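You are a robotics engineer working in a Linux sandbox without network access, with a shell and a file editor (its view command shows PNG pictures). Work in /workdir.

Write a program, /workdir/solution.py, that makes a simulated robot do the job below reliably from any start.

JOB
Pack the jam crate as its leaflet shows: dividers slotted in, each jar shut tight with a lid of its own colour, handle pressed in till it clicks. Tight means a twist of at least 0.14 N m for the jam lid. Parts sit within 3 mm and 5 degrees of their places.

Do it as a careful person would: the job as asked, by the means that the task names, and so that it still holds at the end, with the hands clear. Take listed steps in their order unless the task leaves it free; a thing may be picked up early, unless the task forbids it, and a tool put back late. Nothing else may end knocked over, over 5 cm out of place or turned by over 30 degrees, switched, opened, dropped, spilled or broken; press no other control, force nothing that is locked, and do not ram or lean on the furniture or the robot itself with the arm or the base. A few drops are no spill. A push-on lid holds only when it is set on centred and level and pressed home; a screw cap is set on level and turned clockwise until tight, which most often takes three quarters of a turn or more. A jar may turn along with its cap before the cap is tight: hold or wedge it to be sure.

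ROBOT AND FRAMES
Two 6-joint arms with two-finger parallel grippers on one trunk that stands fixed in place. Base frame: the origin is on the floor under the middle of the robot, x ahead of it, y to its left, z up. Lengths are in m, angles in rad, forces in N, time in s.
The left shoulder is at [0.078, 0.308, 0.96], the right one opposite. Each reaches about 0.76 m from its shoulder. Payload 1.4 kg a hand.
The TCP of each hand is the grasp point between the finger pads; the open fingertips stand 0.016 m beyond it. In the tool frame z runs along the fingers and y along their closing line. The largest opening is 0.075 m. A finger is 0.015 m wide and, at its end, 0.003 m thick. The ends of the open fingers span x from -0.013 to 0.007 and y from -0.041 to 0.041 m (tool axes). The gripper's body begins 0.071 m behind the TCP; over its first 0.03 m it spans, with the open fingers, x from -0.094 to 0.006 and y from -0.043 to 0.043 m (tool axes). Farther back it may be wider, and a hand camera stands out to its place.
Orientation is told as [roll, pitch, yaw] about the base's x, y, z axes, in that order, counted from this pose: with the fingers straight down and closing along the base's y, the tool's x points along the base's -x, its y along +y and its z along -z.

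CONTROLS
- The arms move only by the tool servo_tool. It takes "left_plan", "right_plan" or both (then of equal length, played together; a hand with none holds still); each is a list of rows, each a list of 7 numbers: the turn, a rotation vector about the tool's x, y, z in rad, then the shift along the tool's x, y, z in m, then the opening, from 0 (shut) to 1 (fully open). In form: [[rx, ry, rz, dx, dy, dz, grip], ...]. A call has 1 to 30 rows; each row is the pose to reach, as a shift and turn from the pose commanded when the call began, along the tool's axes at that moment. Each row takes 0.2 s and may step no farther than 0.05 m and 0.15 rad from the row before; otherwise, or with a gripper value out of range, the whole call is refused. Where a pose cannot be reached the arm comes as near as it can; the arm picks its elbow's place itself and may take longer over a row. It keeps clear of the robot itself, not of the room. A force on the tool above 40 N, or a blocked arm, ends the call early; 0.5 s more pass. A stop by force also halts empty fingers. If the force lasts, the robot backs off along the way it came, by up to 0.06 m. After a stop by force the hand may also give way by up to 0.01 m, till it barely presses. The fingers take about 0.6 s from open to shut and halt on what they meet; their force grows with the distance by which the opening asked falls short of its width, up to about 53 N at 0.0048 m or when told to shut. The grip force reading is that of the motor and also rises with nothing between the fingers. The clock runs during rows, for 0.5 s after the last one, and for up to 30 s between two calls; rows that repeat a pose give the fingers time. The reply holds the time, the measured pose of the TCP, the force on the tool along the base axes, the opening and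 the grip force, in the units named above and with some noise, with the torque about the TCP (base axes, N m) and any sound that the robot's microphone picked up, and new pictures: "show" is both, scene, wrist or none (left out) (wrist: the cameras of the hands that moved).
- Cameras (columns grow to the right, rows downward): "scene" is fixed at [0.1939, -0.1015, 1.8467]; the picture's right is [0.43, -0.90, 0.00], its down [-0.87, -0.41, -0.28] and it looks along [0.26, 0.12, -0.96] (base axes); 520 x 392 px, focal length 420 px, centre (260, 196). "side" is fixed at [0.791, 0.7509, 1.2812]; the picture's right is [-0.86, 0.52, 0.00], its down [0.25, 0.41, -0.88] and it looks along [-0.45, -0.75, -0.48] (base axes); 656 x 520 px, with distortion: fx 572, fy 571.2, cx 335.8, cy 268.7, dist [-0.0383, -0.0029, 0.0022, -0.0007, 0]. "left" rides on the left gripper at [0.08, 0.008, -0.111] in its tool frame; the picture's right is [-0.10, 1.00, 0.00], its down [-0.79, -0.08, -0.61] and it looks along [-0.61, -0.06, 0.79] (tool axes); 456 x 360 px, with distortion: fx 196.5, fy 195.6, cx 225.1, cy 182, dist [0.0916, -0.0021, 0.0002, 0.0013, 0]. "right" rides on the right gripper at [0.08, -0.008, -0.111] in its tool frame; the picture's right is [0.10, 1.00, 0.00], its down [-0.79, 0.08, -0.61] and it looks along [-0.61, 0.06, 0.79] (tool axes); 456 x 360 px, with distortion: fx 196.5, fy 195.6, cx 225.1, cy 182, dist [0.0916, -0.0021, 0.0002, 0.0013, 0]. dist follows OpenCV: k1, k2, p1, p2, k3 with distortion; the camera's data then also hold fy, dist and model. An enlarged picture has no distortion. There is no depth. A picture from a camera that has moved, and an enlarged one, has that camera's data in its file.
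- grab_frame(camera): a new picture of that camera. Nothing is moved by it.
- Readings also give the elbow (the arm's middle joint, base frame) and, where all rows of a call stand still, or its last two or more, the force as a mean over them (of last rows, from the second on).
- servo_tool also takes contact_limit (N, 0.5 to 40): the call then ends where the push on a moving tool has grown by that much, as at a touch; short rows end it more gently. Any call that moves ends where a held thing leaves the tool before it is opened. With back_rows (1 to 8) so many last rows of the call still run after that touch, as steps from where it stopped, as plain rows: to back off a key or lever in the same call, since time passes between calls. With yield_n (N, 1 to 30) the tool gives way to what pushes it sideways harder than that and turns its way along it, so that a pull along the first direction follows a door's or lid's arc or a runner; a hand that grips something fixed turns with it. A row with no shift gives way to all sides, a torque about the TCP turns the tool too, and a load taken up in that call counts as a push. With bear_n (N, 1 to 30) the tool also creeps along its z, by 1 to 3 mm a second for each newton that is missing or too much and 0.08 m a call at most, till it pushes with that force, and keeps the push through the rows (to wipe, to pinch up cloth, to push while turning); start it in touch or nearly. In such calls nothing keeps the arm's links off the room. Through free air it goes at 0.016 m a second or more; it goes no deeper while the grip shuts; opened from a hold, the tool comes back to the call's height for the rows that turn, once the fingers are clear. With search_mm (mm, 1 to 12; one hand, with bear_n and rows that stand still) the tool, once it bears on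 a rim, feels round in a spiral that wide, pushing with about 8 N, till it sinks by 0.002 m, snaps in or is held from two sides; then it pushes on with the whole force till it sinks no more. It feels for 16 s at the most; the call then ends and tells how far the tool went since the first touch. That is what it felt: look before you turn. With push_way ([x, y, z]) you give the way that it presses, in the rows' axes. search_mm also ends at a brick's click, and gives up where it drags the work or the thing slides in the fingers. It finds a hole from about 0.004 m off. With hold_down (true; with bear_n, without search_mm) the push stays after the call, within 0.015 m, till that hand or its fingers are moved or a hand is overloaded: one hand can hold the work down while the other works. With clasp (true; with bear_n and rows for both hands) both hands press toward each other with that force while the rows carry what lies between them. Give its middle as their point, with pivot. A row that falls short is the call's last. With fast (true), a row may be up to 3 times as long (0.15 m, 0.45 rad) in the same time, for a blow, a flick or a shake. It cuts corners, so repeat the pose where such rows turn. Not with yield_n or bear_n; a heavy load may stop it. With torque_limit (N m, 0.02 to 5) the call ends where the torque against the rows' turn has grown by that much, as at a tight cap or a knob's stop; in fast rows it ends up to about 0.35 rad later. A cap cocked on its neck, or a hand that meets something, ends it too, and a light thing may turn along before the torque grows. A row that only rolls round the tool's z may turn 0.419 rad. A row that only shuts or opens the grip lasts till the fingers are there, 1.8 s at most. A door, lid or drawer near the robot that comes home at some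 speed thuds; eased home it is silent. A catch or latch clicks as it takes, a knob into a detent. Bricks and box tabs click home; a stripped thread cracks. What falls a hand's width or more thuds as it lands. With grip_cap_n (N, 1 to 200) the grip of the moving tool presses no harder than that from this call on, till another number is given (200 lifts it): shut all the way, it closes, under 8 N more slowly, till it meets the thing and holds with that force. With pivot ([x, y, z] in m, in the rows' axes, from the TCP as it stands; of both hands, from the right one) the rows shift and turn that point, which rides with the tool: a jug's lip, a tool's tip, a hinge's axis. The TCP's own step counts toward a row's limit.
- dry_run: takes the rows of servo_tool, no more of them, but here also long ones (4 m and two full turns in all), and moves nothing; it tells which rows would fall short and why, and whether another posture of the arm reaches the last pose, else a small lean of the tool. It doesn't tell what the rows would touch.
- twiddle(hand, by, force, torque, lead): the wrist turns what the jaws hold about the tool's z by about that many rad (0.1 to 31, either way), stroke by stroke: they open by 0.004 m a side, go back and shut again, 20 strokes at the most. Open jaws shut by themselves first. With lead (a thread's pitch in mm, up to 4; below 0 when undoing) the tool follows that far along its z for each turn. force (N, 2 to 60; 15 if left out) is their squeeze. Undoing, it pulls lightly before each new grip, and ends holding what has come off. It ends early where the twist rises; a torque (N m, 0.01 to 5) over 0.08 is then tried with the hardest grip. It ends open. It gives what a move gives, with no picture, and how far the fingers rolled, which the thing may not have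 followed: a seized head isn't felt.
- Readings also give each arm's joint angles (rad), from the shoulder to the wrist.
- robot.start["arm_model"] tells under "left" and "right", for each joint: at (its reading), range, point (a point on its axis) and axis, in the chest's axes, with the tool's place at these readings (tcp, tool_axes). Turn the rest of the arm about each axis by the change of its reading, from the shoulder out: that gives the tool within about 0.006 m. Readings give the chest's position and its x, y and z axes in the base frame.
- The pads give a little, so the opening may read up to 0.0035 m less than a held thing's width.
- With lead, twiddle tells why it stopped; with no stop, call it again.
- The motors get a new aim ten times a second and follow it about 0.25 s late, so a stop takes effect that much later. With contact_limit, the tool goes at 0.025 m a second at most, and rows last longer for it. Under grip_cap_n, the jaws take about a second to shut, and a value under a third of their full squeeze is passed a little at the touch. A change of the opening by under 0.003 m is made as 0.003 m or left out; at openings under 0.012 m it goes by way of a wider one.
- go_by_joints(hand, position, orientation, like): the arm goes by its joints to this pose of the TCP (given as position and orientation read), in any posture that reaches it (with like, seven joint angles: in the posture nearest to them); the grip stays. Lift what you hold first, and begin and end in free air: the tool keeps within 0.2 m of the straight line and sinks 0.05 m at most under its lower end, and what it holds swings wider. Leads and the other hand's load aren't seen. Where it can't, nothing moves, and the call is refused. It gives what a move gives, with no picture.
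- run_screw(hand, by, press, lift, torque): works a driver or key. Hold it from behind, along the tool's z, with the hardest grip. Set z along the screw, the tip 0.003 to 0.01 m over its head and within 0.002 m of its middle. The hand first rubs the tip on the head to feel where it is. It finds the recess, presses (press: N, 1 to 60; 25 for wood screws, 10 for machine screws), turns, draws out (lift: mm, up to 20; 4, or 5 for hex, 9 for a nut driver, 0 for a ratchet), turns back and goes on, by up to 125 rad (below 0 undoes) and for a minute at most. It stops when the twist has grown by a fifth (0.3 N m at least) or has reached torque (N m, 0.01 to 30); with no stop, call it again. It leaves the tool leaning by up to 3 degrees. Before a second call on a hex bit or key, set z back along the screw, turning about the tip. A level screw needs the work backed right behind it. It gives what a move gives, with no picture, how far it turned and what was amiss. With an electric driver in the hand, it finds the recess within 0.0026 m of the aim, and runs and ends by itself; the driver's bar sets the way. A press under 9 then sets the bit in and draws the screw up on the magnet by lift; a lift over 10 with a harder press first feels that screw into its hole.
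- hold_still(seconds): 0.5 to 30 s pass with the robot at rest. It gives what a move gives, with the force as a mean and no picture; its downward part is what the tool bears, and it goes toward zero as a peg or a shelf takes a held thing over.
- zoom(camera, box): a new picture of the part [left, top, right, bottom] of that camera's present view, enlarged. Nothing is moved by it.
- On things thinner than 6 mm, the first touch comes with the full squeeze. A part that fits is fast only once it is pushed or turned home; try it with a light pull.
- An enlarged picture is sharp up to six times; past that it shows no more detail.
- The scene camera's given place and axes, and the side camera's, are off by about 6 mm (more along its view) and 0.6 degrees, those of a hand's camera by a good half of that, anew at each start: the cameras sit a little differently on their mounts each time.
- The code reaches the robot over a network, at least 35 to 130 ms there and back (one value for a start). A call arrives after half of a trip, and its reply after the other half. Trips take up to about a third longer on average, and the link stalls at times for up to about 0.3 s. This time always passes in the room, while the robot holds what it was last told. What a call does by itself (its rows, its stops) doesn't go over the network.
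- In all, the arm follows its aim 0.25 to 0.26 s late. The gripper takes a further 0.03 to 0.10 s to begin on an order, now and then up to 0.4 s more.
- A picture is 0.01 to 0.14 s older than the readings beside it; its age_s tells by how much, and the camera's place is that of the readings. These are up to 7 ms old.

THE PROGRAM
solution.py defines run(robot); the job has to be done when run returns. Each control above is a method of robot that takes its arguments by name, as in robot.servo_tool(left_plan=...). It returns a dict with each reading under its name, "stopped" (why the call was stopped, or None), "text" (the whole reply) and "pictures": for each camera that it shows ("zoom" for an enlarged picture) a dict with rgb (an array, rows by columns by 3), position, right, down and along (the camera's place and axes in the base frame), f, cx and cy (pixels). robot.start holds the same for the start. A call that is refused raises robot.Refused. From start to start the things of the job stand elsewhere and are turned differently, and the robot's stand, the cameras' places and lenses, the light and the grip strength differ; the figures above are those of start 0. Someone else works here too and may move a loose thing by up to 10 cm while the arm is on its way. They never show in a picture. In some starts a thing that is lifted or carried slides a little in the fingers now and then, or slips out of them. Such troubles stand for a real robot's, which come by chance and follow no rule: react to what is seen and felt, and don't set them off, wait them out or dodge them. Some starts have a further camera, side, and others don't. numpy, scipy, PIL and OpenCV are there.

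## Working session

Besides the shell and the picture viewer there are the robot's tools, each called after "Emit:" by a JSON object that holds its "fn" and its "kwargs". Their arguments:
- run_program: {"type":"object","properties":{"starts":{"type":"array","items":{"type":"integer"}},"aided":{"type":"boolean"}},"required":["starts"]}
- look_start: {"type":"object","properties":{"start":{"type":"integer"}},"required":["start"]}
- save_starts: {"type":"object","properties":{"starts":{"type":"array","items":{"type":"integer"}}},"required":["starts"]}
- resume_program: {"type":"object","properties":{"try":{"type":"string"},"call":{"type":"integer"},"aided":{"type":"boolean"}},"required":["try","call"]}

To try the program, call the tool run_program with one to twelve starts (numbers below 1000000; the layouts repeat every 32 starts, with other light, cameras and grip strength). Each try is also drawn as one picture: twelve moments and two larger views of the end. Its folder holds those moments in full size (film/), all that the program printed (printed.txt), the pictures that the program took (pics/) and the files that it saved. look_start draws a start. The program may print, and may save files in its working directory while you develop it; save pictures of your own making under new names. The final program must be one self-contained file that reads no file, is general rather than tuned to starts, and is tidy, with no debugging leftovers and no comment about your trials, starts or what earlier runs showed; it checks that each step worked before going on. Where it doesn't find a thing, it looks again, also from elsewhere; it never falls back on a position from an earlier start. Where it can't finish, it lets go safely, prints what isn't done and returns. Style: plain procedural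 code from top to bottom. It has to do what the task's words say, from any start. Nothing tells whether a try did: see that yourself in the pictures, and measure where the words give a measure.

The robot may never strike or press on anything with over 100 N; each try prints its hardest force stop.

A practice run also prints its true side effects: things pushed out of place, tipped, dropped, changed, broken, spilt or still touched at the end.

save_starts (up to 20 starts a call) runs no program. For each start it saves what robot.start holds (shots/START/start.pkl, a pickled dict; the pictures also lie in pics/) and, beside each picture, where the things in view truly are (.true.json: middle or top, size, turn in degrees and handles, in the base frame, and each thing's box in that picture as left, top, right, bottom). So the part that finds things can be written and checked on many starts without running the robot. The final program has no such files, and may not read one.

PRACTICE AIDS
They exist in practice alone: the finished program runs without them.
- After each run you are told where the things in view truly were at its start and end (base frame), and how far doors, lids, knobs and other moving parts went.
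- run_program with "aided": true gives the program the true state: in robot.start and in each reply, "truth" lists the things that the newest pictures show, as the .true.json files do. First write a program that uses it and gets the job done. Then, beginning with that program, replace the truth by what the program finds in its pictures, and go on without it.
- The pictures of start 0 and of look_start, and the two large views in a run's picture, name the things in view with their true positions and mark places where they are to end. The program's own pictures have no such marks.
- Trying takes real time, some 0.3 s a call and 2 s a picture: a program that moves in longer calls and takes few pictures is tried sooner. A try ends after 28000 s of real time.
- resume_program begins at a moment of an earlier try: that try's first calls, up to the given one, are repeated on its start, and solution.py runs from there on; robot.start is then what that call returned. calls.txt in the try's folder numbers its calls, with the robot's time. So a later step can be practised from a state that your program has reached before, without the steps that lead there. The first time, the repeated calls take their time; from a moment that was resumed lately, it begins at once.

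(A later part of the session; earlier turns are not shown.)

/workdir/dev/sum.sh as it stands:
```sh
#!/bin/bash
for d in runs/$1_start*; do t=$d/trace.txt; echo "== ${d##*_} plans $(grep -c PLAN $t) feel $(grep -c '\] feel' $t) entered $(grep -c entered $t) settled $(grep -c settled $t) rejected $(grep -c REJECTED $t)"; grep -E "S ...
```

Emit:
{"fn": "run_program", "kwargs": {"starts": [224,225,226,227,228,229,230,231,234,235,237,238]}}

```text
start 224: the program ran to its end; ended at 1160 s after 1291 calls; force stops 0; side effects: none; picture: runs/034_start224/film.png
truly, at the start (base frame, m): jam crate middle [0.604, -0.107, 0.76], turned -84.0 degrees; short divider middle [0.571, -0.301, 0.763], turned 3.0 degrees; short divider middle [0.573, -0.34, 0.763], turned 3.0 degrees; long divider middle [0.575, -0.38, 0.763], turned 3.0 degrees; strawberry jam jar middle [0.427, 0.083, 0.773], turned -98.0 degrees; strawberry jam jar middle [0.647, 0.148, 0.773], turned 8.0 degrees; apricot jam jar middle [0.536, 0.089, 0.773], turned -10.0 degrees; apricot jam jar middle [0.405, 0.178, 0.773], turned 179.0 degrees; damson jam jar middle [0.616, 0.064, 0.773], turned -76.0 degrees; damson jam jar middle [0.402, -0.008, 0.773], turned 26.0 degrees; jam lid middle [0.478, -0.064, 0.747], turned -73.0 degrees; jam lid middle [0.393, -0.408, 0.747], turned -166.0 degrees; jam lid middle [0.346, 0.069, 0.747], turned -41.0 degrees; jam lid middle [0.487, -0.221, 0.747], turned 148.0 degrees; jam lid middle [0.392, -0.221, 0.747], turned -11.0 degrees; jam lid middle [0.485, -0.148, 0.747], turned -23.0 degrees
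truly, at the end (base frame, m): jam crate middle [0.491, -0.143, 0.76], turned -86.0 degrees; short divider middle [0.489, -0.114, 0.762], turned 4.0 degrees; short divider middle [0.492, -0.171, 0.762], turned 4.0 degrees; long divider middle [0.49, -0.143, 0.762], turned 94.0 degrees; strawberry jam jar middle [0.515, -0.084, 0.778], turned -87.0 degrees; strawberry jam jar middle [0.459, -0.088, 0.778], turned -86.0 degrees; apricot jam jar middle [0.463, -0.144, 0.778], turned -86.0 degrees; apricot jam jar middle [0.518, -0.14, 0.778], turned -88.0 degrees; damson jam jar middle [0.467, -0.2, 0.778], turned -86.0 degrees; damson jam jar middle [0.524, -0.197, 0.778], turned -87.0 degrees; jam lid middle [0.515, -0.084, 0.808], turned 74.0 degrees; jam lid middle [0.459, -0.088, 0.808], turned -18.0 degrees; jam lid middle [0.463, -0.144, 0.808], turned 152.0 degrees; jam lid middle [0.518, -0.14, 0.808], turned -73.0 degrees; jam lid middle [0.524, -0.197, 0.808], turned 98.0 degrees; jam lid middle [0.467, -0.2, 0.808], turned 116.0 degrees
The crate is packed.

start 225: the program ran to its end; ended at 1129 s after 1208 calls; force stops 0; side effects: none; picture: runs/034_start225/film.png
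truly, at the start (base frame, m): jam crate middle [0.515, -0.08, 0.76], turned -90.0 degrees; short divider middle [0.531, -0.238, 0.763], turned 2.0 degrees; short divider middle [0.533, -0.278, 0.763], turned 2.0 degrees; long divider middle [0.534, -0.318, 0.763], turned 2.0 degrees; strawberry jam jar middle [0.394, 0.095, 0.773], turned -115.0 degrees; strawberry jam jar middle [0.566, 0.087, 0.773], turned 149.0 degrees; apricot jam jar middle [0.477, 0.072, 0.773], turned -93.0 degrees; apricot jam jar middle [0.313, 0.102, 0.773], turned -167.0 degrees; damson jam jar middle [0.368, 0.21, 0.773], turned -16.0 degrees; damson jam jar middle [0.55, 0.193, 0.773], turned -13.0 degrees; jam lid middle [0.392, -0.096, 0.747], turned -126.0 degrees; jam lid middle [0.33, -0.349, 0.747], turned 0.0 degrees; jam lid middle [0.342, -0.001, 0.747], turned 46.0 degrees; jam lid middle [0.408, -0.172, 0.747], turned 89.0 degrees; jam lid middle [0.354, -0.276, 0.747], turned -22.0 degrees; jam lid middle [0.616, -0.174, 0.747], turned -165.0 degrees
truly, at the end (base frame, m): jam crate middle [0.51, -0.094, 0.76], turned -95.0 degrees; short divider middle [0.512, -0.066, 0.762], turned -5.0 degrees; short divider middle [0.508, -0.121, 0.762], turned -5.0 degrees; long divider middle [0.51, -0.094, 0.762], turned 85.0 degrees; strawberry jam jar middle [0.543, -0.038, 0.778], turned -95.0 degrees; strawberry jam jar middle [0.487, -0.036, 0.778], turned 85.0 degrees; apricot jam jar middle [0.483, -0.091, 0.778], turned -95.0 degrees; apricot jam jar middle [0.538, -0.096, 0.778], turned 85.0 degrees; damson jam jar middle [0.535, -0.152, 0.778], turned -95.0 degrees; damson jam jar middle [0.478, -0.148, 0.778], turned -94.0 degrees; jam lid middle [0.543, -0.038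, 0.808], turned 17.0 degrees; jam lid middle [0.487, -0.036, 0.808], turned 115.0 degrees; jam lid middle [0.538, -0.096, 0.808], turned 169.0 degrees; jam lid middle [0.483, -0.091, 0.808], turned -123.0 degrees; jam lid middle [0.478, -0.148, 0.808], turned 124.0 degrees; jam lid middle [0.535, -0.152, 0.808], turned -24.0 degrees
The crate is packed.

start 226: the program ran to its end; ended at 1140 s after 1150 calls; force stops 0; side effects: none; picture: runs/034_start226/film.png
truly, at the start (base frame, m): jam crate middle [0.509, 0.021, 0.76], turned -87.0 degrees; short divider middle [0.521, -0.123, 0.763], turned -3.0 degrees; short divider middle [0.519, -0.163, 0.763], turned -3.0 degrees; long divider middle [0.517, -0.203, 0.763], turned -3.0 degrees; strawberry jam jar middle [0.387, 0.211, 0.773], turned -49.0 degrees; strawberry jam jar middle [0.6, 0.301, 0.773], turned 31.0 degrees; apricot jam jar middle [0.471, 0.198, 0.773], turned -74.0 degrees; apricot jam jar middle [0.363, 0.313, 0.773], turned 176.0 degrees; damson jam jar middle [0.604, 0.176, 0.773], turned 74.0 degrees; damson jam jar middle [0.492, 0.301, 0.773], turned -69.0 degrees; jam lid middle [0.617, 0.023, 0.747], turned 17.0 degrees; jam lid middle [0.333, 0.025, 0.747], turned 94.0 degrees; jam lid middle [0.396, 0.023, 0.747], turned -89.0 degrees; jam lid middle [0.648, -0.05, 0.747], turned -55.0 degrees; jam lid middle [0.365, -0.105, 0.747], turned -65.0 degrees; jam lid middle [0.376, 0.13, 0.747], turned -170.0 degrees
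truly, at the end (base frame, m): jam crate middle [0.455, 0.014, 0.76], turned -92.0 degrees; short divider middle [0.456, 0.043, 0.762], turned -2.0 degrees; short divider middle [0.454, -0.014, 0.762], turned -2.0 degrees; long divider middle [0.455, 0.014, 0.762], turned 88.0 degrees; strawberry jam jar middle [0.486, 0.069, 0.778], turned 88.0 degrees; strawberry jam jar middle [0.428, 0.071, 0.778], turned -92.0 degrees; apricot jam jar middle [0.483, 0.013, 0.778], turned -93.0 degrees; apricot jam jar middle [0.428, 0.015, 0.778], turned -92.0 degrees; damson jam jar middle [0.425, -0.041, 0.778], turned 88.0 degrees; damson jam jar middle [0.481, -0.042, 0.778], turned -92.0 degrees; jam lid middle [0.486, 0.069, 0.808], turned 164.0 degrees; jam lid middle [0.428, 0.071, 0.808], turned -35.0 degrees; jam lid middle [0.483, 0.013, 0.808], turned 149.0 degrees; jam lid middle [0.428, 0.015, 0.808], turned 107.0 degrees; jam lid middle [0.425, -0.041, 0.808], turned 144.0 degrees; jam lid middle [0.481, -0.042, 0.808], turned -98.0 degrees
The crate is packed.

start 227: the program ran to its end; ended at 1308 s after 1373 calls; force stops 0; side effects: none; picture: runs/034_start227/film.png
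truly, at the start (base frame, m): jam crate middle [0.605, 0.025, 0.76], turned 79.0 degrees; short divider middle [0.561, -0.138, 0.763], turned 10.0 degrees; short divider middle [0.568, -0.177, 0.763], turned 10.0 degrees; long divider middle [0.574, -0.217, 0.763], turned 10.0 degrees; strawberry jam jar middle [0.367, 0.112, 0.773], turned -35.0 degrees; strawberry jam jar middle [0.589, 0.321, 0.773], turned 74.0 degrees; apricot jam jar middle [0.563, 0.179, 0.773], turned -94.0 degrees; apricot jam jar middle [0.407, 0.316, 0.773], turned 138.0 degrees; damson jam jar middle [0.636, 0.223, 0.773], turned 2.0 degrees; damson jam jar middle [0.491, 0.261, 0.773], turned 24.0 degrees; jam lid middle [0.45, -0.02, 0.747], turned -106.0 degrees; jam lid middle [0.403, -0.254, 0.747], turned 9.0 degrees; jam lid middle [0.454, 0.101, 0.747], turned -123.0 degrees; jam lid middle [0.4, -0.107, 0.747], turned 160.0 degrees; jam lid middle [0.395, -0.18, 0.747], turned -32.0 degrees; jam lid middle [0.383, -0.03, 0.747], turned 111.0 degrees
truly, at the end (base frame, m): jam crate middle [0.455, -0.013, 0.76], turned 75.0 degrees; short divider middle [0.462, 0.014, 0.762], turned -15.0 degrees; short divider middle [0.447, -0.04, 0.762], turned -15.0 degrees; long divider middle [0.455, -0.013, 0.762], turned 75.0 degrees; strawberry jam jar middle [0.496, 0.034, 0.778], turned -105.0 degrees; strawberry jam jar middle [0.444, 0.05, 0.778], turned 75.0 degrees; apricot jam jar middle [0.483, -0.019, 0.778], turned -105.0 degrees; apricot jam jar middle [0.428, -0.005, 0.778], turned -105.0 degrees; damson jam jar middle [0.413, -0.06, 0.778], turned -105.0 degrees; damson jam jar middle [0.468, -0.075, 0.778], turned -106.0 degrees; jam lid middle [0.496, 0.034,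 0.808], turned 74.0 degrees; jam lid middle [0.444, 0.05, 0.808], turned -178.0 degrees; jam lid middle [0.483, -0.019, 0.808], turned 43.0 degrees; jam lid middle [0.428, -0.005, 0.808], turned -20.0 degrees; jam lid middle [0.468, -0.075, 0.808], turned 95.0 degrees; jam lid middle [0.413, -0.06, 0.808], turned -108.0 degrees
The crate is packed.

start 228: the program ran to its end; ended at 1212 s after 1233 calls; force stops 0; side effects: none; picture: runs/034_start228/film.png
truly, at the start (base frame, m): jam crate middle [0.461, -0.09, 0.76], turned -89.0 degrees; short divider middle [0.454, -0.245, 0.763], turned 5.0 degrees; short divider middle [0.458, -0.285, 0.763], turned 5.0 degrees; long divider middle [0.461, -0.325, 0.763], turned 5.0 degrees; strawberry jam jar middle [0.347, 0.103, 0.773], turned -99.0 degrees; strawberry jam jar middle [0.512, 0.195, 0.773], turned 84.0 degrees; apricot jam jar middle [0.348, 0.024, 0.773], turned 19.0 degrees; apricot jam jar middle [0.312, 0.21, 0.773], turned -170.0 degrees; damson jam jar middle [0.491, 0.115, 0.773], turned -86.0 degrees; damson jam jar middle [0.423, 0.197, 0.773], turned -3.0 degrees; jam lid middle [0.273, 0.067, 0.747], turned 46.0 degrees; jam lid middle [0.285, -0.356, 0.747], turned -107.0 degrees; jam lid middle [0.577, -0.17, 0.747], turned 99.0 degrees; jam lid middle [0.573, -0.061, 0.747], turned 150.0 degrees; jam lid middle [0.334, -0.149, 0.747], turned 115.0 degrees; jam lid middle [0.312, -0.083, 0.747], turned -179.0 degrees
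truly, at the end (base frame, m): jam crate middle [0.466, -0.086, 0.76], turned -91.0 degrees; short divider middle [0.467, -0.057, 0.762], turned -1.0 degrees; short divider middle [0.466, -0.114, 0.762], turned -1.0 degrees; long divider middle [0.466, -0.086, 0.762], turned 89.0 degrees; strawberry jam jar middle [0.497, -0.029, 0.778], turned -91.0 degrees; strawberry jam jar middle [0.439, -0.029, 0.778], turned 88.0 degrees; apricot jam jar middle [0.495, -0.086, 0.778], turned 88.0 degrees; apricot jam jar middle [0.438, -0.085, 0.778], turned 89.0 degrees; damson jam jar middle [0.493, -0.143, 0.778], turned -92.0 degrees; damson jam jar middle [0.438, -0.141, 0.778], turned -92.0 degrees; jam lid middle [0.439, -0.029, 0.808], turned 179.0 degrees; jam lid middle [0.497, -0.029, 0.808], turned -41.0 degrees; jam lid middle [0.495, -0.086, 0.808], turned -82.0 degrees; jam lid middle [0.438, -0.085, 0.808], turned -84.0 degrees; jam lid middle [0.493, -0.143, 0.808], turned -97.0 degrees; jam lid middle [0.438, -0.141, 0.808], turned -98.0 degrees
The crate is packed.

start 229: the program ran to its end; ended at 1078 s after 1175 calls; force stops 0; side effects: none; picture: runs/034_start229/film.png
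truly, at the start (base frame, m): jam crate middle [0.505, -0.038, 0.76], turned -93.0 degrees; short divider middle [0.522, -0.185, 0.763], turned -2.0 degrees; short divider middle [0.52, -0.225, 0.763], turned -2.0 degrees; long divider middle [0.519, -0.265, 0.763], turned -2.0 degrees; strawberry jam jar middle [0.458, 0.121, 0.773], turned -118.0 degrees; strawberry jam jar middle [0.517, 0.21, 0.773], turned 74.0 degrees; apricot jam jar middle [0.373, 0.141, 0.773], turned 84.0 degrees; apricot jam jar middle [0.415, 0.246, 0.773], turned -152.0 degrees; damson jam jar middle [0.611, 0.121, 0.773], turned 176.0 degrees; damson jam jar middle [0.602, 0.216, 0.773], turned 0.0 degrees; jam lid middle [0.366, -0.057, 0.747], turned 96.0 degrees; jam lid middle [0.329, -0.323, 0.747], turned -121.0 degrees; jam lid middle [0.614, -0.109, 0.747], turned 77.0 degrees; jam lid middle [0.345, -0.14, 0.747], turned -43.0 degrees; jam lid middle [0.366, -0.228, 0.747], turned -38.0 degrees; jam lid middle [0.361, 0.018, 0.747], turned -71.0 degrees
truly, at the end (base frame, m): jam crate middle [0.466, -0.034, 0.76], turned -99.0 degrees; short divider middle [0.471, -0.006, 0.762], turned -9.0 degrees; short divider middle [0.462, -0.063, 0.762], turned -9.0 degrees; long divider middle [0.466, -0.034, 0.762], turned 81.0 degrees; strawberry jam jar middle [0.448, 0.027, 0.778], turned 80.0 degrees; strawberry jam jar middle [0.504, 0.016, 0.778], turned 80.0 degrees; apricot jam jar middle [0.437, -0.031, 0.778], turned 81.0 degrees; apricot jam jar middle [0.495, -0.038, 0.778], turned 80.0 degrees; damson jam jar middle [0.485, -0.095, 0.778], turned 80.0 degrees; damson jam jar middle [0.429, -0.085, 0.778], turned -99.0 degrees; jam lid middle [0.504, 0.016,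 0.808], turned -161.0 degrees; jam lid middle [0.448, 0.027, 0.808], turned 12.0 degrees; jam lid middle [0.495, -0.038, 0.808], turned -150.0 degrees; jam lid middle [0.437, -0.031, 0.808], turned 150.0 degrees; jam lid middle [0.485, -0.095, 0.808], turned 109.0 degrees; jam lid middle [0.429, -0.085, 0.808], turned 55.0 degrees
The crate is packed.

start 230: the program ran to its end; ended at 1096 s after 1157 calls; force stops 0; side effects: none; picture: runs/034_start230/film.png
truly, at the start (base frame, m): jam crate middle [0.469, -0.043, 0.76], turned -90.0 degrees; short divider middle [0.473, -0.198, 0.763], turned 0.0 degrees; short divider middle [0.473, -0.238, 0.763], turned 0.0 degrees; long divider middle [0.474, -0.278, 0.763], turned 0.0 degrees; strawberry jam jar middle [0.344, 0.111, 0.773], turned 77.0 degrees; strawberry jam jar middle [0.444, 0.247, 0.773], turned -82.0 degrees; apricot jam jar middle [0.347, -0.041, 0.773], turned 152.0 degrees; apricot jam jar middle [0.342, 0.274, 0.773], turned -74.0 degrees; damson jam jar middle [0.451, 0.115, 0.773], turned 84.0 degrees; damson jam jar middle [0.583, -0.09, 0.773], turned -176.0 degrees; jam lid middle [0.529, 0.147, 0.747], turned 176.0 degrees; jam lid middle [0.325, -0.163, 0.747], turned 169.0 degrees; jam lid middle [0.263, 0.088, 0.747], turned -114.0 degrees; jam lid middle [0.26, -0.008, 0.747], turned 4.0 degrees; jam lid middle [0.291, -0.233, 0.747], turned -36.0 degrees; jam lid middle [0.348, 0.2, 0.747], turned -174.0 degrees
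truly, at the end (base frame, m): jam crate middle [0.474, -0.04, 0.76], turned -94.0 degrees; short divider middle [0.476, -0.011, 0.762], turned -4.0 degrees; short divider middle [0.472, -0.068, 0.762], turned -4.0 degrees; long divider middle [0.474, -0.039, 0.762], turned 86.0 degrees; strawberry jam jar middle [0.506, 0.014, 0.778], turned 84.0 degrees; strawberry jam jar middle [0.45, 0.018, 0.778], turned -94.0 degrees; apricot jam jar middle [0.503, -0.041, 0.778], turned -95.0 degrees; apricot jam jar middle [0.445, -0.039, 0.778], turned -94.0 degrees; damson jam jar middle [0.443, -0.095, 0.778], turned 85.0 degrees; damson jam jar middle [0.499, -0.097, 0.778], turned -95.0 degrees; jam lid middle [0.45, 0.018, 0.808], turned -152.0 degrees; jam lid middle [0.506, 0.014, 0.808], turned 13.0 degrees; jam lid middle [0.445, -0.039, 0.808], turned -51.0 degrees; jam lid middle [0.503, -0.041, 0.808], turned 66.0 degrees; jam lid middle [0.499, -0.097, 0.808], turned -5.0 degrees; jam lid middle [0.443, -0.095, 0.808], turned -127.0 degrees
The crate is packed.

start 231: the program ran to its end; ended at 1133 s after 1171 calls; force stops 0; side effects: none; picture: runs/034_start231/film.png
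truly, at the start (base frame, m): jam crate middle [0.479, -0.01, 0.76], turned 8.0 degrees; short divider middle [0.482, -0.136, 0.763], turned 3.0 degrees; short divider middle [0.484, -0.176, 0.763], turned 3.0 degrees; long divider middle [0.486, -0.216, 0.763], turned 3.0 degrees; strawberry jam jar middle [0.294, 0.281, 0.773], turned -33.0 degrees; strawberry jam jar middle [0.544, 0.304, 0.773], turned -96.0 degrees; apricot jam jar middle [0.405, 0.207, 0.773], turned 66.0 degrees; apricot jam jar middle [0.36, 0.118, 0.773], turned 96.0 degrees; damson jam jar middle [0.556, 0.159, 0.773], turned -81.0 degrees; damson jam jar middle [0.438, 0.301, 0.773], turned -15.0 degrees; jam lid middle [0.55, 0.225, 0.747], turned -180.0 degrees; jam lid middle [0.298, -0.252, 0.747], turned -88.0 degrees; jam lid middle [0.476, 0.111, 0.747], turned 150.0 degrees; jam lid middle [0.297, -0.078, 0.747], turned -23.0 degrees; jam lid middle [0.305, -0.158, 0.747], turned -22.0 degrees; jam lid middle [0.297, 0.031, 0.747], turned -172.0 degrees
truly, at the end (base frame, m): jam crate middle [0.445, -0.001, 0.76], turned 6.0 degrees; short divider middle [0.417, -0.004, 0.762], turned 96.0 degrees; short divider middle [0.474, 0.002, 0.762], turned 96.0 degrees; long divider middle [0.446, -0.002, 0.762], turned 6.0 degrees; strawberry jam jar middle [0.386, 0.02, 0.778], turned 6.0 degrees; strawberry jam jar middle [0.391, -0.036, 0.778], turned -175.0 degrees; apricot jam jar middle [0.441, 0.028, 0.778], turned -174.0 degrees; apricot jam jar middle [0.449, -0.029, 0.778], turned -175.0 degrees; damson jam jar middle [0.499, 0.033, 0.778], turned 5.0 degrees; damson jam jar middle [0.506, -0.023, 0.778], turned -174.0 degrees; jam lid middle [0.386, 0.02, 0.808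], turned -92.0 degrees; jam lid middle [0.391, -0.036, 0.808], turned 7.0 degrees; jam lid middle [0.441, 0.028, 0.808], turned 133.0 degrees; jam lid middle [0.449, -0.029, 0.808], turned 87.0 degrees; jam lid middle [0.499, 0.033, 0.808], turned -175.0 degrees; jam lid middle [0.506, -0.023, 0.808], turned -98.0 degrees
The crate is packed.

start 234: the program ran to its end; ended at 1109 s after 1188 calls; force stops 0; side effects: none; picture: runs/034_start234/film.png
truly, at the start (base frame, m): jam crate middle [0.502, -0.085, 0.76], turned -94.0 degrees; short divider middle [0.474, -0.24, 0.763], turned 5.0 degrees; short divider middle [0.477, -0.28, 0.763], turned 5.0 degrees; long divider middle [0.481, -0.32, 0.763], turned 5.0 degrees; strawberry jam jar middle [0.343, 0.065, 0.773], turned 92.0 degrees; strawberry jam jar middle [0.505, 0.231, 0.773], turned 85.0 degrees; apricot jam jar middle [0.427, 0.077, 0.773], turned 94.0 degrees; apricot jam jar middle [0.277, 0.205, 0.773], turned 147.0 degrees; damson jam jar middle [0.545, 0.14, 0.773], turned 6.0 degrees; damson jam jar middle [0.423, 0.155, 0.773], turned -77.0 degrees; jam lid middle [0.288, -0.094, 0.747], turned -10.0 degrees; jam lid middle [0.289, -0.356, 0.747], turned 117.0 degrees; jam lid middle [0.266, 0.015, 0.747], turned -130.0 degrees; jam lid middle [0.379, -0.155, 0.747], turned -20.0 degrees; jam lid middle [0.294, -0.281, 0.747], turned 23.0 degrees; jam lid middle [0.362, -0.039, 0.747], turned -90.0 degrees
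truly, at the end (base frame, m): jam crate middle [0.484, -0.102, 0.76], turned -95.0 degrees; short divider middle [0.486, -0.075, 0.762], turned -5.0 degrees; short divider middle [0.482, -0.13, 0.762], turned -5.0 degrees; long divider middle [0.484, -0.102, 0.762], turned 85.0 degrees; strawberry jam jar middle [0.517, -0.047, 0.778], turned 85.0 degrees; strawberry jam jar middle [0.462, -0.043, 0.778], turned 85.0 degrees; apricot jam jar middle [0.513, -0.104, 0.778], turned 84.0 degrees; apricot jam jar middle [0.457, -0.101, 0.778], turned 85.0 degrees; damson jam jar middle [0.452, -0.156, 0.778], turned -95.0 degrees; damson jam jar middle [0.507, -0.16, 0.778], turned -95.0 degrees; jam lid middle [0.517, -0.047, 0.808], turned 67.0 degrees; jam lid middle [0.462, -0.043, 0.808], turned -126.0 degrees; jam lid middle [0.457, -0.101, 0.808], turned -60.0 degrees; jam lid middle [0.513, -0.104, 0.808], turned 139.0 degrees; jam lid middle [0.452, -0.156, 0.808], turned 94.0 degrees; jam lid middle [0.507, -0.16, 0.808], turned 55.0 degrees
The crate is packed.

start 235: the program ran to its end; ended at 1292 s after 1243 calls; force stops 0; side effects: none; picture: runs/034_start235/film.png
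truly, at the start (base frame, m): jam crate middle [0.528, 0.012, 0.76], turned -90.0 degrees; short divider middle [0.537, -0.146, 0.763], turned -2.0 degrees; short divider middle [0.535, -0.186, 0.763], turned -2.0 degrees; long divider middle [0.533, -0.226, 0.763], turned -2.0 degrees; strawberry jam jar middle [0.424, 0.183, 0.773], turned 100.0 degrees; strawberry jam jar middle [0.597, 0.32, 0.773], turned 90.0 degrees; apricot jam jar middle [0.465, 0.275, 0.773], turned 177.0 degrees; apricot jam jar middle [0.351, 0.302, 0.773], turned 17.0 degrees; damson jam jar middle [0.503, 0.18, 0.773], turned -120.0 degrees; damson jam jar middle [0.391, 0.028, 0.773], turned -8.0 degrees; jam lid middle [0.329, 0.003, 0.747], turned -90.0 degrees; jam lid middle [0.339, -0.244, 0.747], turned -64.0 degrees; jam lid middle [0.314, 0.199, 0.747], turned 54.0 degrees; jam lid middle [0.341, -0.069, 0.747], turned -33.0 degrees; jam lid middle [0.353, -0.145, 0.747], turned -15.0 degrees; jam lid middle [0.416, 0.104, 0.747], turned 114.0 degrees
truly, at the end (base frame, m): jam crate middle [0.443, -0.003, 0.76], turned -91.0 degrees; short divider middle [0.443, 0.026, 0.762], turned -1.0 degrees; short divider middle [0.442, -0.031, 0.762], turned -1.0 degrees; long divider middle [0.442, -0.003, 0.762], turned 89.0 degrees; strawberry jam jar middle [0.471, 0.054, 0.778], turned -92.0 degrees; strawberry jam jar middle [0.416, 0.055, 0.778], turned 89.0 degrees; apricot jam jar middle [0.472, -0.004, 0.778], turned 88.0 degrees; apricot jam jar middle [0.415, -0.003, 0.778], turned -91.0 degrees; damson jam jar middle [0.414, -0.059, 0.778], turned 89.0 degrees; damson jam jar middle [0.471, -0.059, 0.778], turned 88.0 degrees; jam lid middle [0.471, 0.054, 0.808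], turned 132.0 degrees; jam lid middle [0.416, 0.055, 0.808], turned 111.0 degrees; jam lid middle [0.415, -0.003, 0.808], turned 81.0 degrees; jam lid middle [0.472, -0.004, 0.808], turned -170.0 degrees; jam lid middle [0.471, -0.059, 0.808], turned 142.0 degrees; jam lid middle [0.414, -0.059, 0.808], turned -82.0 degrees
The crate is packed.

start 237: the program ran to its end; ended at 1275 s after 1345 calls; force stops 0; side effects: none; picture: runs/034_start237/film.png
truly, at the start (base frame, m): jam crate middle [0.625, -0.09, 0.76], turned 92.0 degrees; short divider middle [0.579, -0.248, 0.763], turned 0.0 degrees; short divider middle [0.579, -0.288, 0.763], turned 0.0 degrees; long divider middle [0.579, -0.328, 0.763], turned 0.0 degrees; strawberry jam jar middle [0.479, 0.004, 0.773], turned 24.0 degrees; strawberry jam jar middle [0.387, 0.057, 0.773], turned -139.0 degrees; apricot jam jar middle [0.469, 0.113, 0.773], turned 13.0 degrees; apricot jam jar middle [0.598, 0.108, 0.773], turned -102.0 degrees; damson jam jar middle [0.407, 0.232, 0.773], turned 4.0 degrees; damson jam jar middle [0.517, -0.086, 0.773], turned 177.0 degrees; jam lid middle [0.377, 0.166, 0.747], turned 1.0 degrees; jam lid middle [0.405, -0.347, 0.747], turned -77.0 degrees; jam lid middle [0.357, -0.094, 0.747], turned -81.0 degrees; jam lid middle [0.469, -0.161, 0.747], turned -30.0 degrees; jam lid middle [0.423, -0.267, 0.747], turned 162.0 degrees; jam lid middle [0.426, -0.095, 0.747], turned 80.0 degrees
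truly, at the end (base frame, m): jam crate middle [0.483, -0.119, 0.76], turned 91.0 degrees; short divider middle [0.483, -0.091, 0.762], turned 1.0 degrees; short divider middle [0.485, -0.147, 0.762], turned 1.0 degrees; long divider middle [0.484, -0.119, 0.762], turned 91.0 degrees; strawberry jam jar middle [0.453, -0.063, 0.778], turned -89.0 degrees; strawberry jam jar middle [0.51, -0.061, 0.778], turned 91.0 degrees; apricot jam jar middle [0.513, -0.117, 0.778], turned -89.0 degrees; apricot jam jar middle [0.456, -0.119, 0.778], turned -89.0 degrees; damson jam jar middle [0.458, -0.176, 0.778], turned -89.0 degrees; damson jam jar middle [0.514, -0.173, 0.778], turned -89.0 degrees; jam lid middle [0.453, -0.063, 0.808], turned 84.0 degrees; jam lid middle [0.51, -0.061, 0.808], turned 43.0 degrees; jam lid middle [0.513, -0.117, 0.808], turned 99.0 degrees; jam lid middle [0.456, -0.119, 0.808], turned 52.0 degrees; jam lid middle [0.514, -0.173, 0.808], turned 0.0 degrees; jam lid middle [0.458, -0.176, 0.808], turned 138.0 degrees
The crate is packed.

start 238: the program ran to its end; ended at 1181 s after 1313 calls; force stops 0; side effects: none; picture: runs/034_start238/film.png
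truly, at the start (base frame, m): jam crate middle [0.551, -0.043, 0.76], turned -86.0 degrees; short divider middle [0.578, -0.204, 0.763], turned -6.0 degrees; short divider middle [0.574, -0.244, 0.763], turned -6.0 degrees; long divider middle [0.57, -0.284, 0.763], turned -6.0 degrees; strawberry jam jar middle [0.412, 0.033, 0.773], turned -100.0 degrees; strawberry jam jar middle [0.605, 0.257, 0.773], turned 93.0 degrees; apricot jam jar middle [0.547, 0.131, 0.773], turned 124.0 degrees; apricot jam jar middle [0.437, 0.12, 0.773], turned 134.0 degrees; damson jam jar middle [0.655, 0.157, 0.773], turned -98.0 degrees; damson jam jar middle [0.519, 0.241, 0.773], turned -67.0 degrees; jam lid middle [0.422, -0.232, 0.747], turned 100.0 degrees; jam lid middle [0.422, -0.082, 0.747], turned -4.0 degrees; jam lid middle [0.394, 0.226, 0.747], turned 44.0 degrees; jam lid middle [0.404, -0.163, 0.747], turned 134.0 degrees; jam lid middle [0.358, -0.29, 0.747], turned 109.0 degrees; jam lid middle [0.664, -0.081, 0.747], turned 4.0 degrees
truly, at the end (base frame, m): jam crate middle [0.481, -0.032, 0.76], turned -87.0 degrees; short divider middle [0.479, -0.004, 0.762], turned 3.0 degrees; short divider middle [0.483, -0.06, 0.762], turned 3.0 degrees; long divider middle [0.481, -0.032, 0.762], turned 93.0 degrees; strawberry jam jar middle [0.506, 0.027, 0.778], turned -87.0 degrees; strawberry jam jar middle [0.449, 0.022, 0.778], turned 92.0 degrees; apricot jam jar middle [0.453, -0.034, 0.778], turned 93.0 degrees; apricot jam jar middle [0.51, -0.032, 0.778], turned 92.0 degrees; damson jam jar middle [0.457, -0.091, 0.778], turned -87.0 degrees; damson jam jar middle [0.511, -0.087, 0.778], turned -87.0 degrees; jam lid middle [0.506, 0.027, 0.808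], turned -108.0 degrees; jam lid middle [0.449, 0.022, 0.808], turned 73.0 degrees; jam lid middle [0.51, -0.032, 0.808], turned 130.0 degrees; jam lid middle [0.453, -0.034, 0.808], turned -58.0 degrees; jam lid middle [0.511, -0.087, 0.808], turned -98.0 degrees; jam lid middle [0.457, -0.091, 0.808], turned 142.0 degrees
The crate is packed.
```

```bash
cd /workdir; cp -r src bak/src_034 2>/dev/null; dev/sum.sh 034 | grep -v '^$' | cut -c1-260; ls runs/034_start224/film | tail -2
```

```text
== start224 plans 20 feel 7 entered 3 settled 16 rejected 0
[413 367s] SLIPPED jar orange 2; [554 494s] entered [ 0.2 -0.1 -0.3  1.1  0.1 34.7]; [558 497s] entered [-0.  -0.1  0.1  0.4 -0.2 30.5]; [1153 1035s] entered [-0.1 -0.1  0.1 -0.6  1.1  5.7]; 
== start225 plans 17 feel 7 entered 3 settled 18 rejected 0
[250 222s] entered [-0.2  0.  -0.1 -0.4  0.4 29. ]; [399 367s] SLIPPED jar orange 1; [424 388s] SLIPPED jar purple 2; [652 606s] entered [-0.1  0.3 -0.4 -1.8  0.7  3. ]; [856 800s] SLIPPED lid orange 2; [870 811s] entered [0.3 0.1 0.  0.  1
.  6.1]; 
== start226 plans 18 feel 0 entered 0 settled 16 rejected 0
[160 166s] SLIPPED short divider 2; 
== start227 plans 23 feel 1 entered 1 settled 17 rejected 0
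[227 243s] entered [ 0.1  0.4 -0.3  0.2 -0.3 12.6]; [324 321s] SETBACK 29; [529 504s] SETBACK 29; [530 505s] DROPPED jar orange 2; 
== start228 plans 18 feel 20 entered 3 settled 16 rejected 1
[274 264s] entered [ 0.5  0.3 -0.3  1.5 -0.5 31.8]; [285 275s] SETBACK 29; [289 283s] SLIPPED rack; [293 283s] LOST jar red 2; [769 753s] entered [-0.1 -0.1 -0.  -1.8 -2.7  5.6]; [882 867s] entered [-0.5  0.1  0.1 -0.8 -1.7  3.5]; 
== start229 plans 18 feel 7 entered 3 settled 16 rejected 1
[243 222s] SLIPPED jar red 1; [341 310s] entered [-0.2 -0.1 -0.1 -0.9 -1.2 25.7]; [435 391s] SETBACK 29; [440 397s] LOST jar purple 2; [479 427s] entered [ 0.4 -0.3 -0.1  2.   2.  34.5]; [523 467s] entered [-0.1 -0.1 -0.1 -0.  -0.2  6.1]; 
== start230 plans 16 feel 2 entered 1 settled 16 rejected 0
[264 235s] SLIPPED jar red 2; [574 539s] SLIPPED lid purple 1; [1021 964s] entered [ 0.  -0.1 -0.1 -0.8  0.5  3.1]; 
== start231 plans 17 feel 2 entered 1 settled 16 rejected 0
[308 301s] entered [-0.1 -0.2  0.1  0.7 -2.4 35.6]; 
== start234 plans 18 feel 8 entered 3 settled 16 rejected 2
[415 379s] SLIPPED jar purple 2; [472 435s] entered [-0.2 -0.2 -0.3  0.  -1.7 27.6]; [517 479s] entered [ 0.2 -0.1 -0.   0.5  0.4  3. ]; [622 578s] entered [-0.   0.  -0.  -1.2  0.8  5.6]; [1004 941s] SETBACK 29; [1009 946s] LOST lid red 1;
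 
== start235 plans 20 feel 2 entered 1 settled 18 rejected 0
[428 448s] entered [-0.2  0.2 -0.1 -1.1 -1.1 31.2]; [511 529s] SETBACK 29; [539 558s] SLIPPED jar red 2; 
== start237 plans 22 feel 17 entered 0 settled 17 rejected 7
[138 150s] SETBACK 26; [143 157s] LOST jar orange 1; 
== start238 plans 20 feel 4 entered 3 settled 18 rejected 0
[305 281s] SLIPPED jar red 1; [344 318s] SETBACK 29; [346 320s] DROPPED jar red 2; [397 359s] entered [-0.2  0.3  0.2  0.8 -0.6 28. ]; [709 630s] entered [ 0.1  0.1 -0.1  0.6  0.2  4.2]; [1291 1159s] entered [ 0.  -0.1 -0.1 -0.2  1.6 15.9];
 
10_1026s.png
11_1160s.png
```

```bash
cd /workdir; python3 -c "
from PIL import Image
print(Image.open('runs/034_start224/film.png').size)"; ls runs/034_start224 | grep -v "^fit0\|^raw0\|^fit1\|^raw1\|^state"; cat mont.py
```

```text
(1280, 1000)
calls.txt
film
film.png
fits.pkl
pics
printed.txt
solution.py
trace.txt
import sys, cv2, numpy as np
def mont(files, out, cols=2, scale=1.0, label=True):
    ims=[cv2.imread(f) if isinstance(f,str) else f for f in files]
    h=max(i.shape[0] for i in ims); w=max(i.shape[1] for i in ims)
    rows=(len(ims)+cols-1)//cols
    M=np.zeros((rows*h,cols*w,3),np.uint8)
    for k,i in enumerate(ims):
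        r,c=divmod(k,cols); M[r*h:r*h+i.shape[0],c*w:c*w+i.shape[1]]=i
        if label and isinstance(files[k],str):
            cv2.putText(M,'/'.join(files[k].split('/')[-3:]).replace('/pics','').replace('.png',''),(c*w+2,r*h+12),0,0.4,(0,255,255),1)
    if scale!=1: M=cv2.resize(M,None,fx=scale,fy=scale,interpolation=cv2.INTER_AREA if scale<1 else cv2.INTER_CUBIC)
    cv2.imwrite(out,M)
if __name__=='__main__':
    mont(sys.argv[4:],sys.argv[1],int(sys.argv[2]),float(sys.argv[3]))
```

```bash
cd /workdir && ls && wc -l src/* && ls runs | tail -30
```

```text
bak
build.py
dev
lay.py
mont.py
pics
runs
shots
solution.py
src
start0
t1.py
t10.py
t11.py
t12.py
t13.py
t2.py
t3.py
t4.py
t5.py
t6.py
t7.py
t8.py
t9.py
v
   87 src/a_base.py
  106 src/b_solids.py
  111 src/c_parts.py
  130 src/d_fit.py
   50 src/e_arm.py
  153 src/f_filter.py
  330 src/g_look.py
  202 src/h_move.py
  217 src/i_plan.py
  311 src/j_handle.py
  199 src/k_job.py
 1896 total
031_start79
032_start0
032_start13
032_start15
032_start75
032_start8
033_start102
033_start105
033_start108
033_start13
033_start15
033_start66
033_start68
033_start71
033_start75
033_start79
033_start8
033_start97
034_start224
034_start225
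034_start226
034_start227
034_start228
034_start229
034_start230
034_start231
034_start234
034_start235
034_start237
034_start238
```

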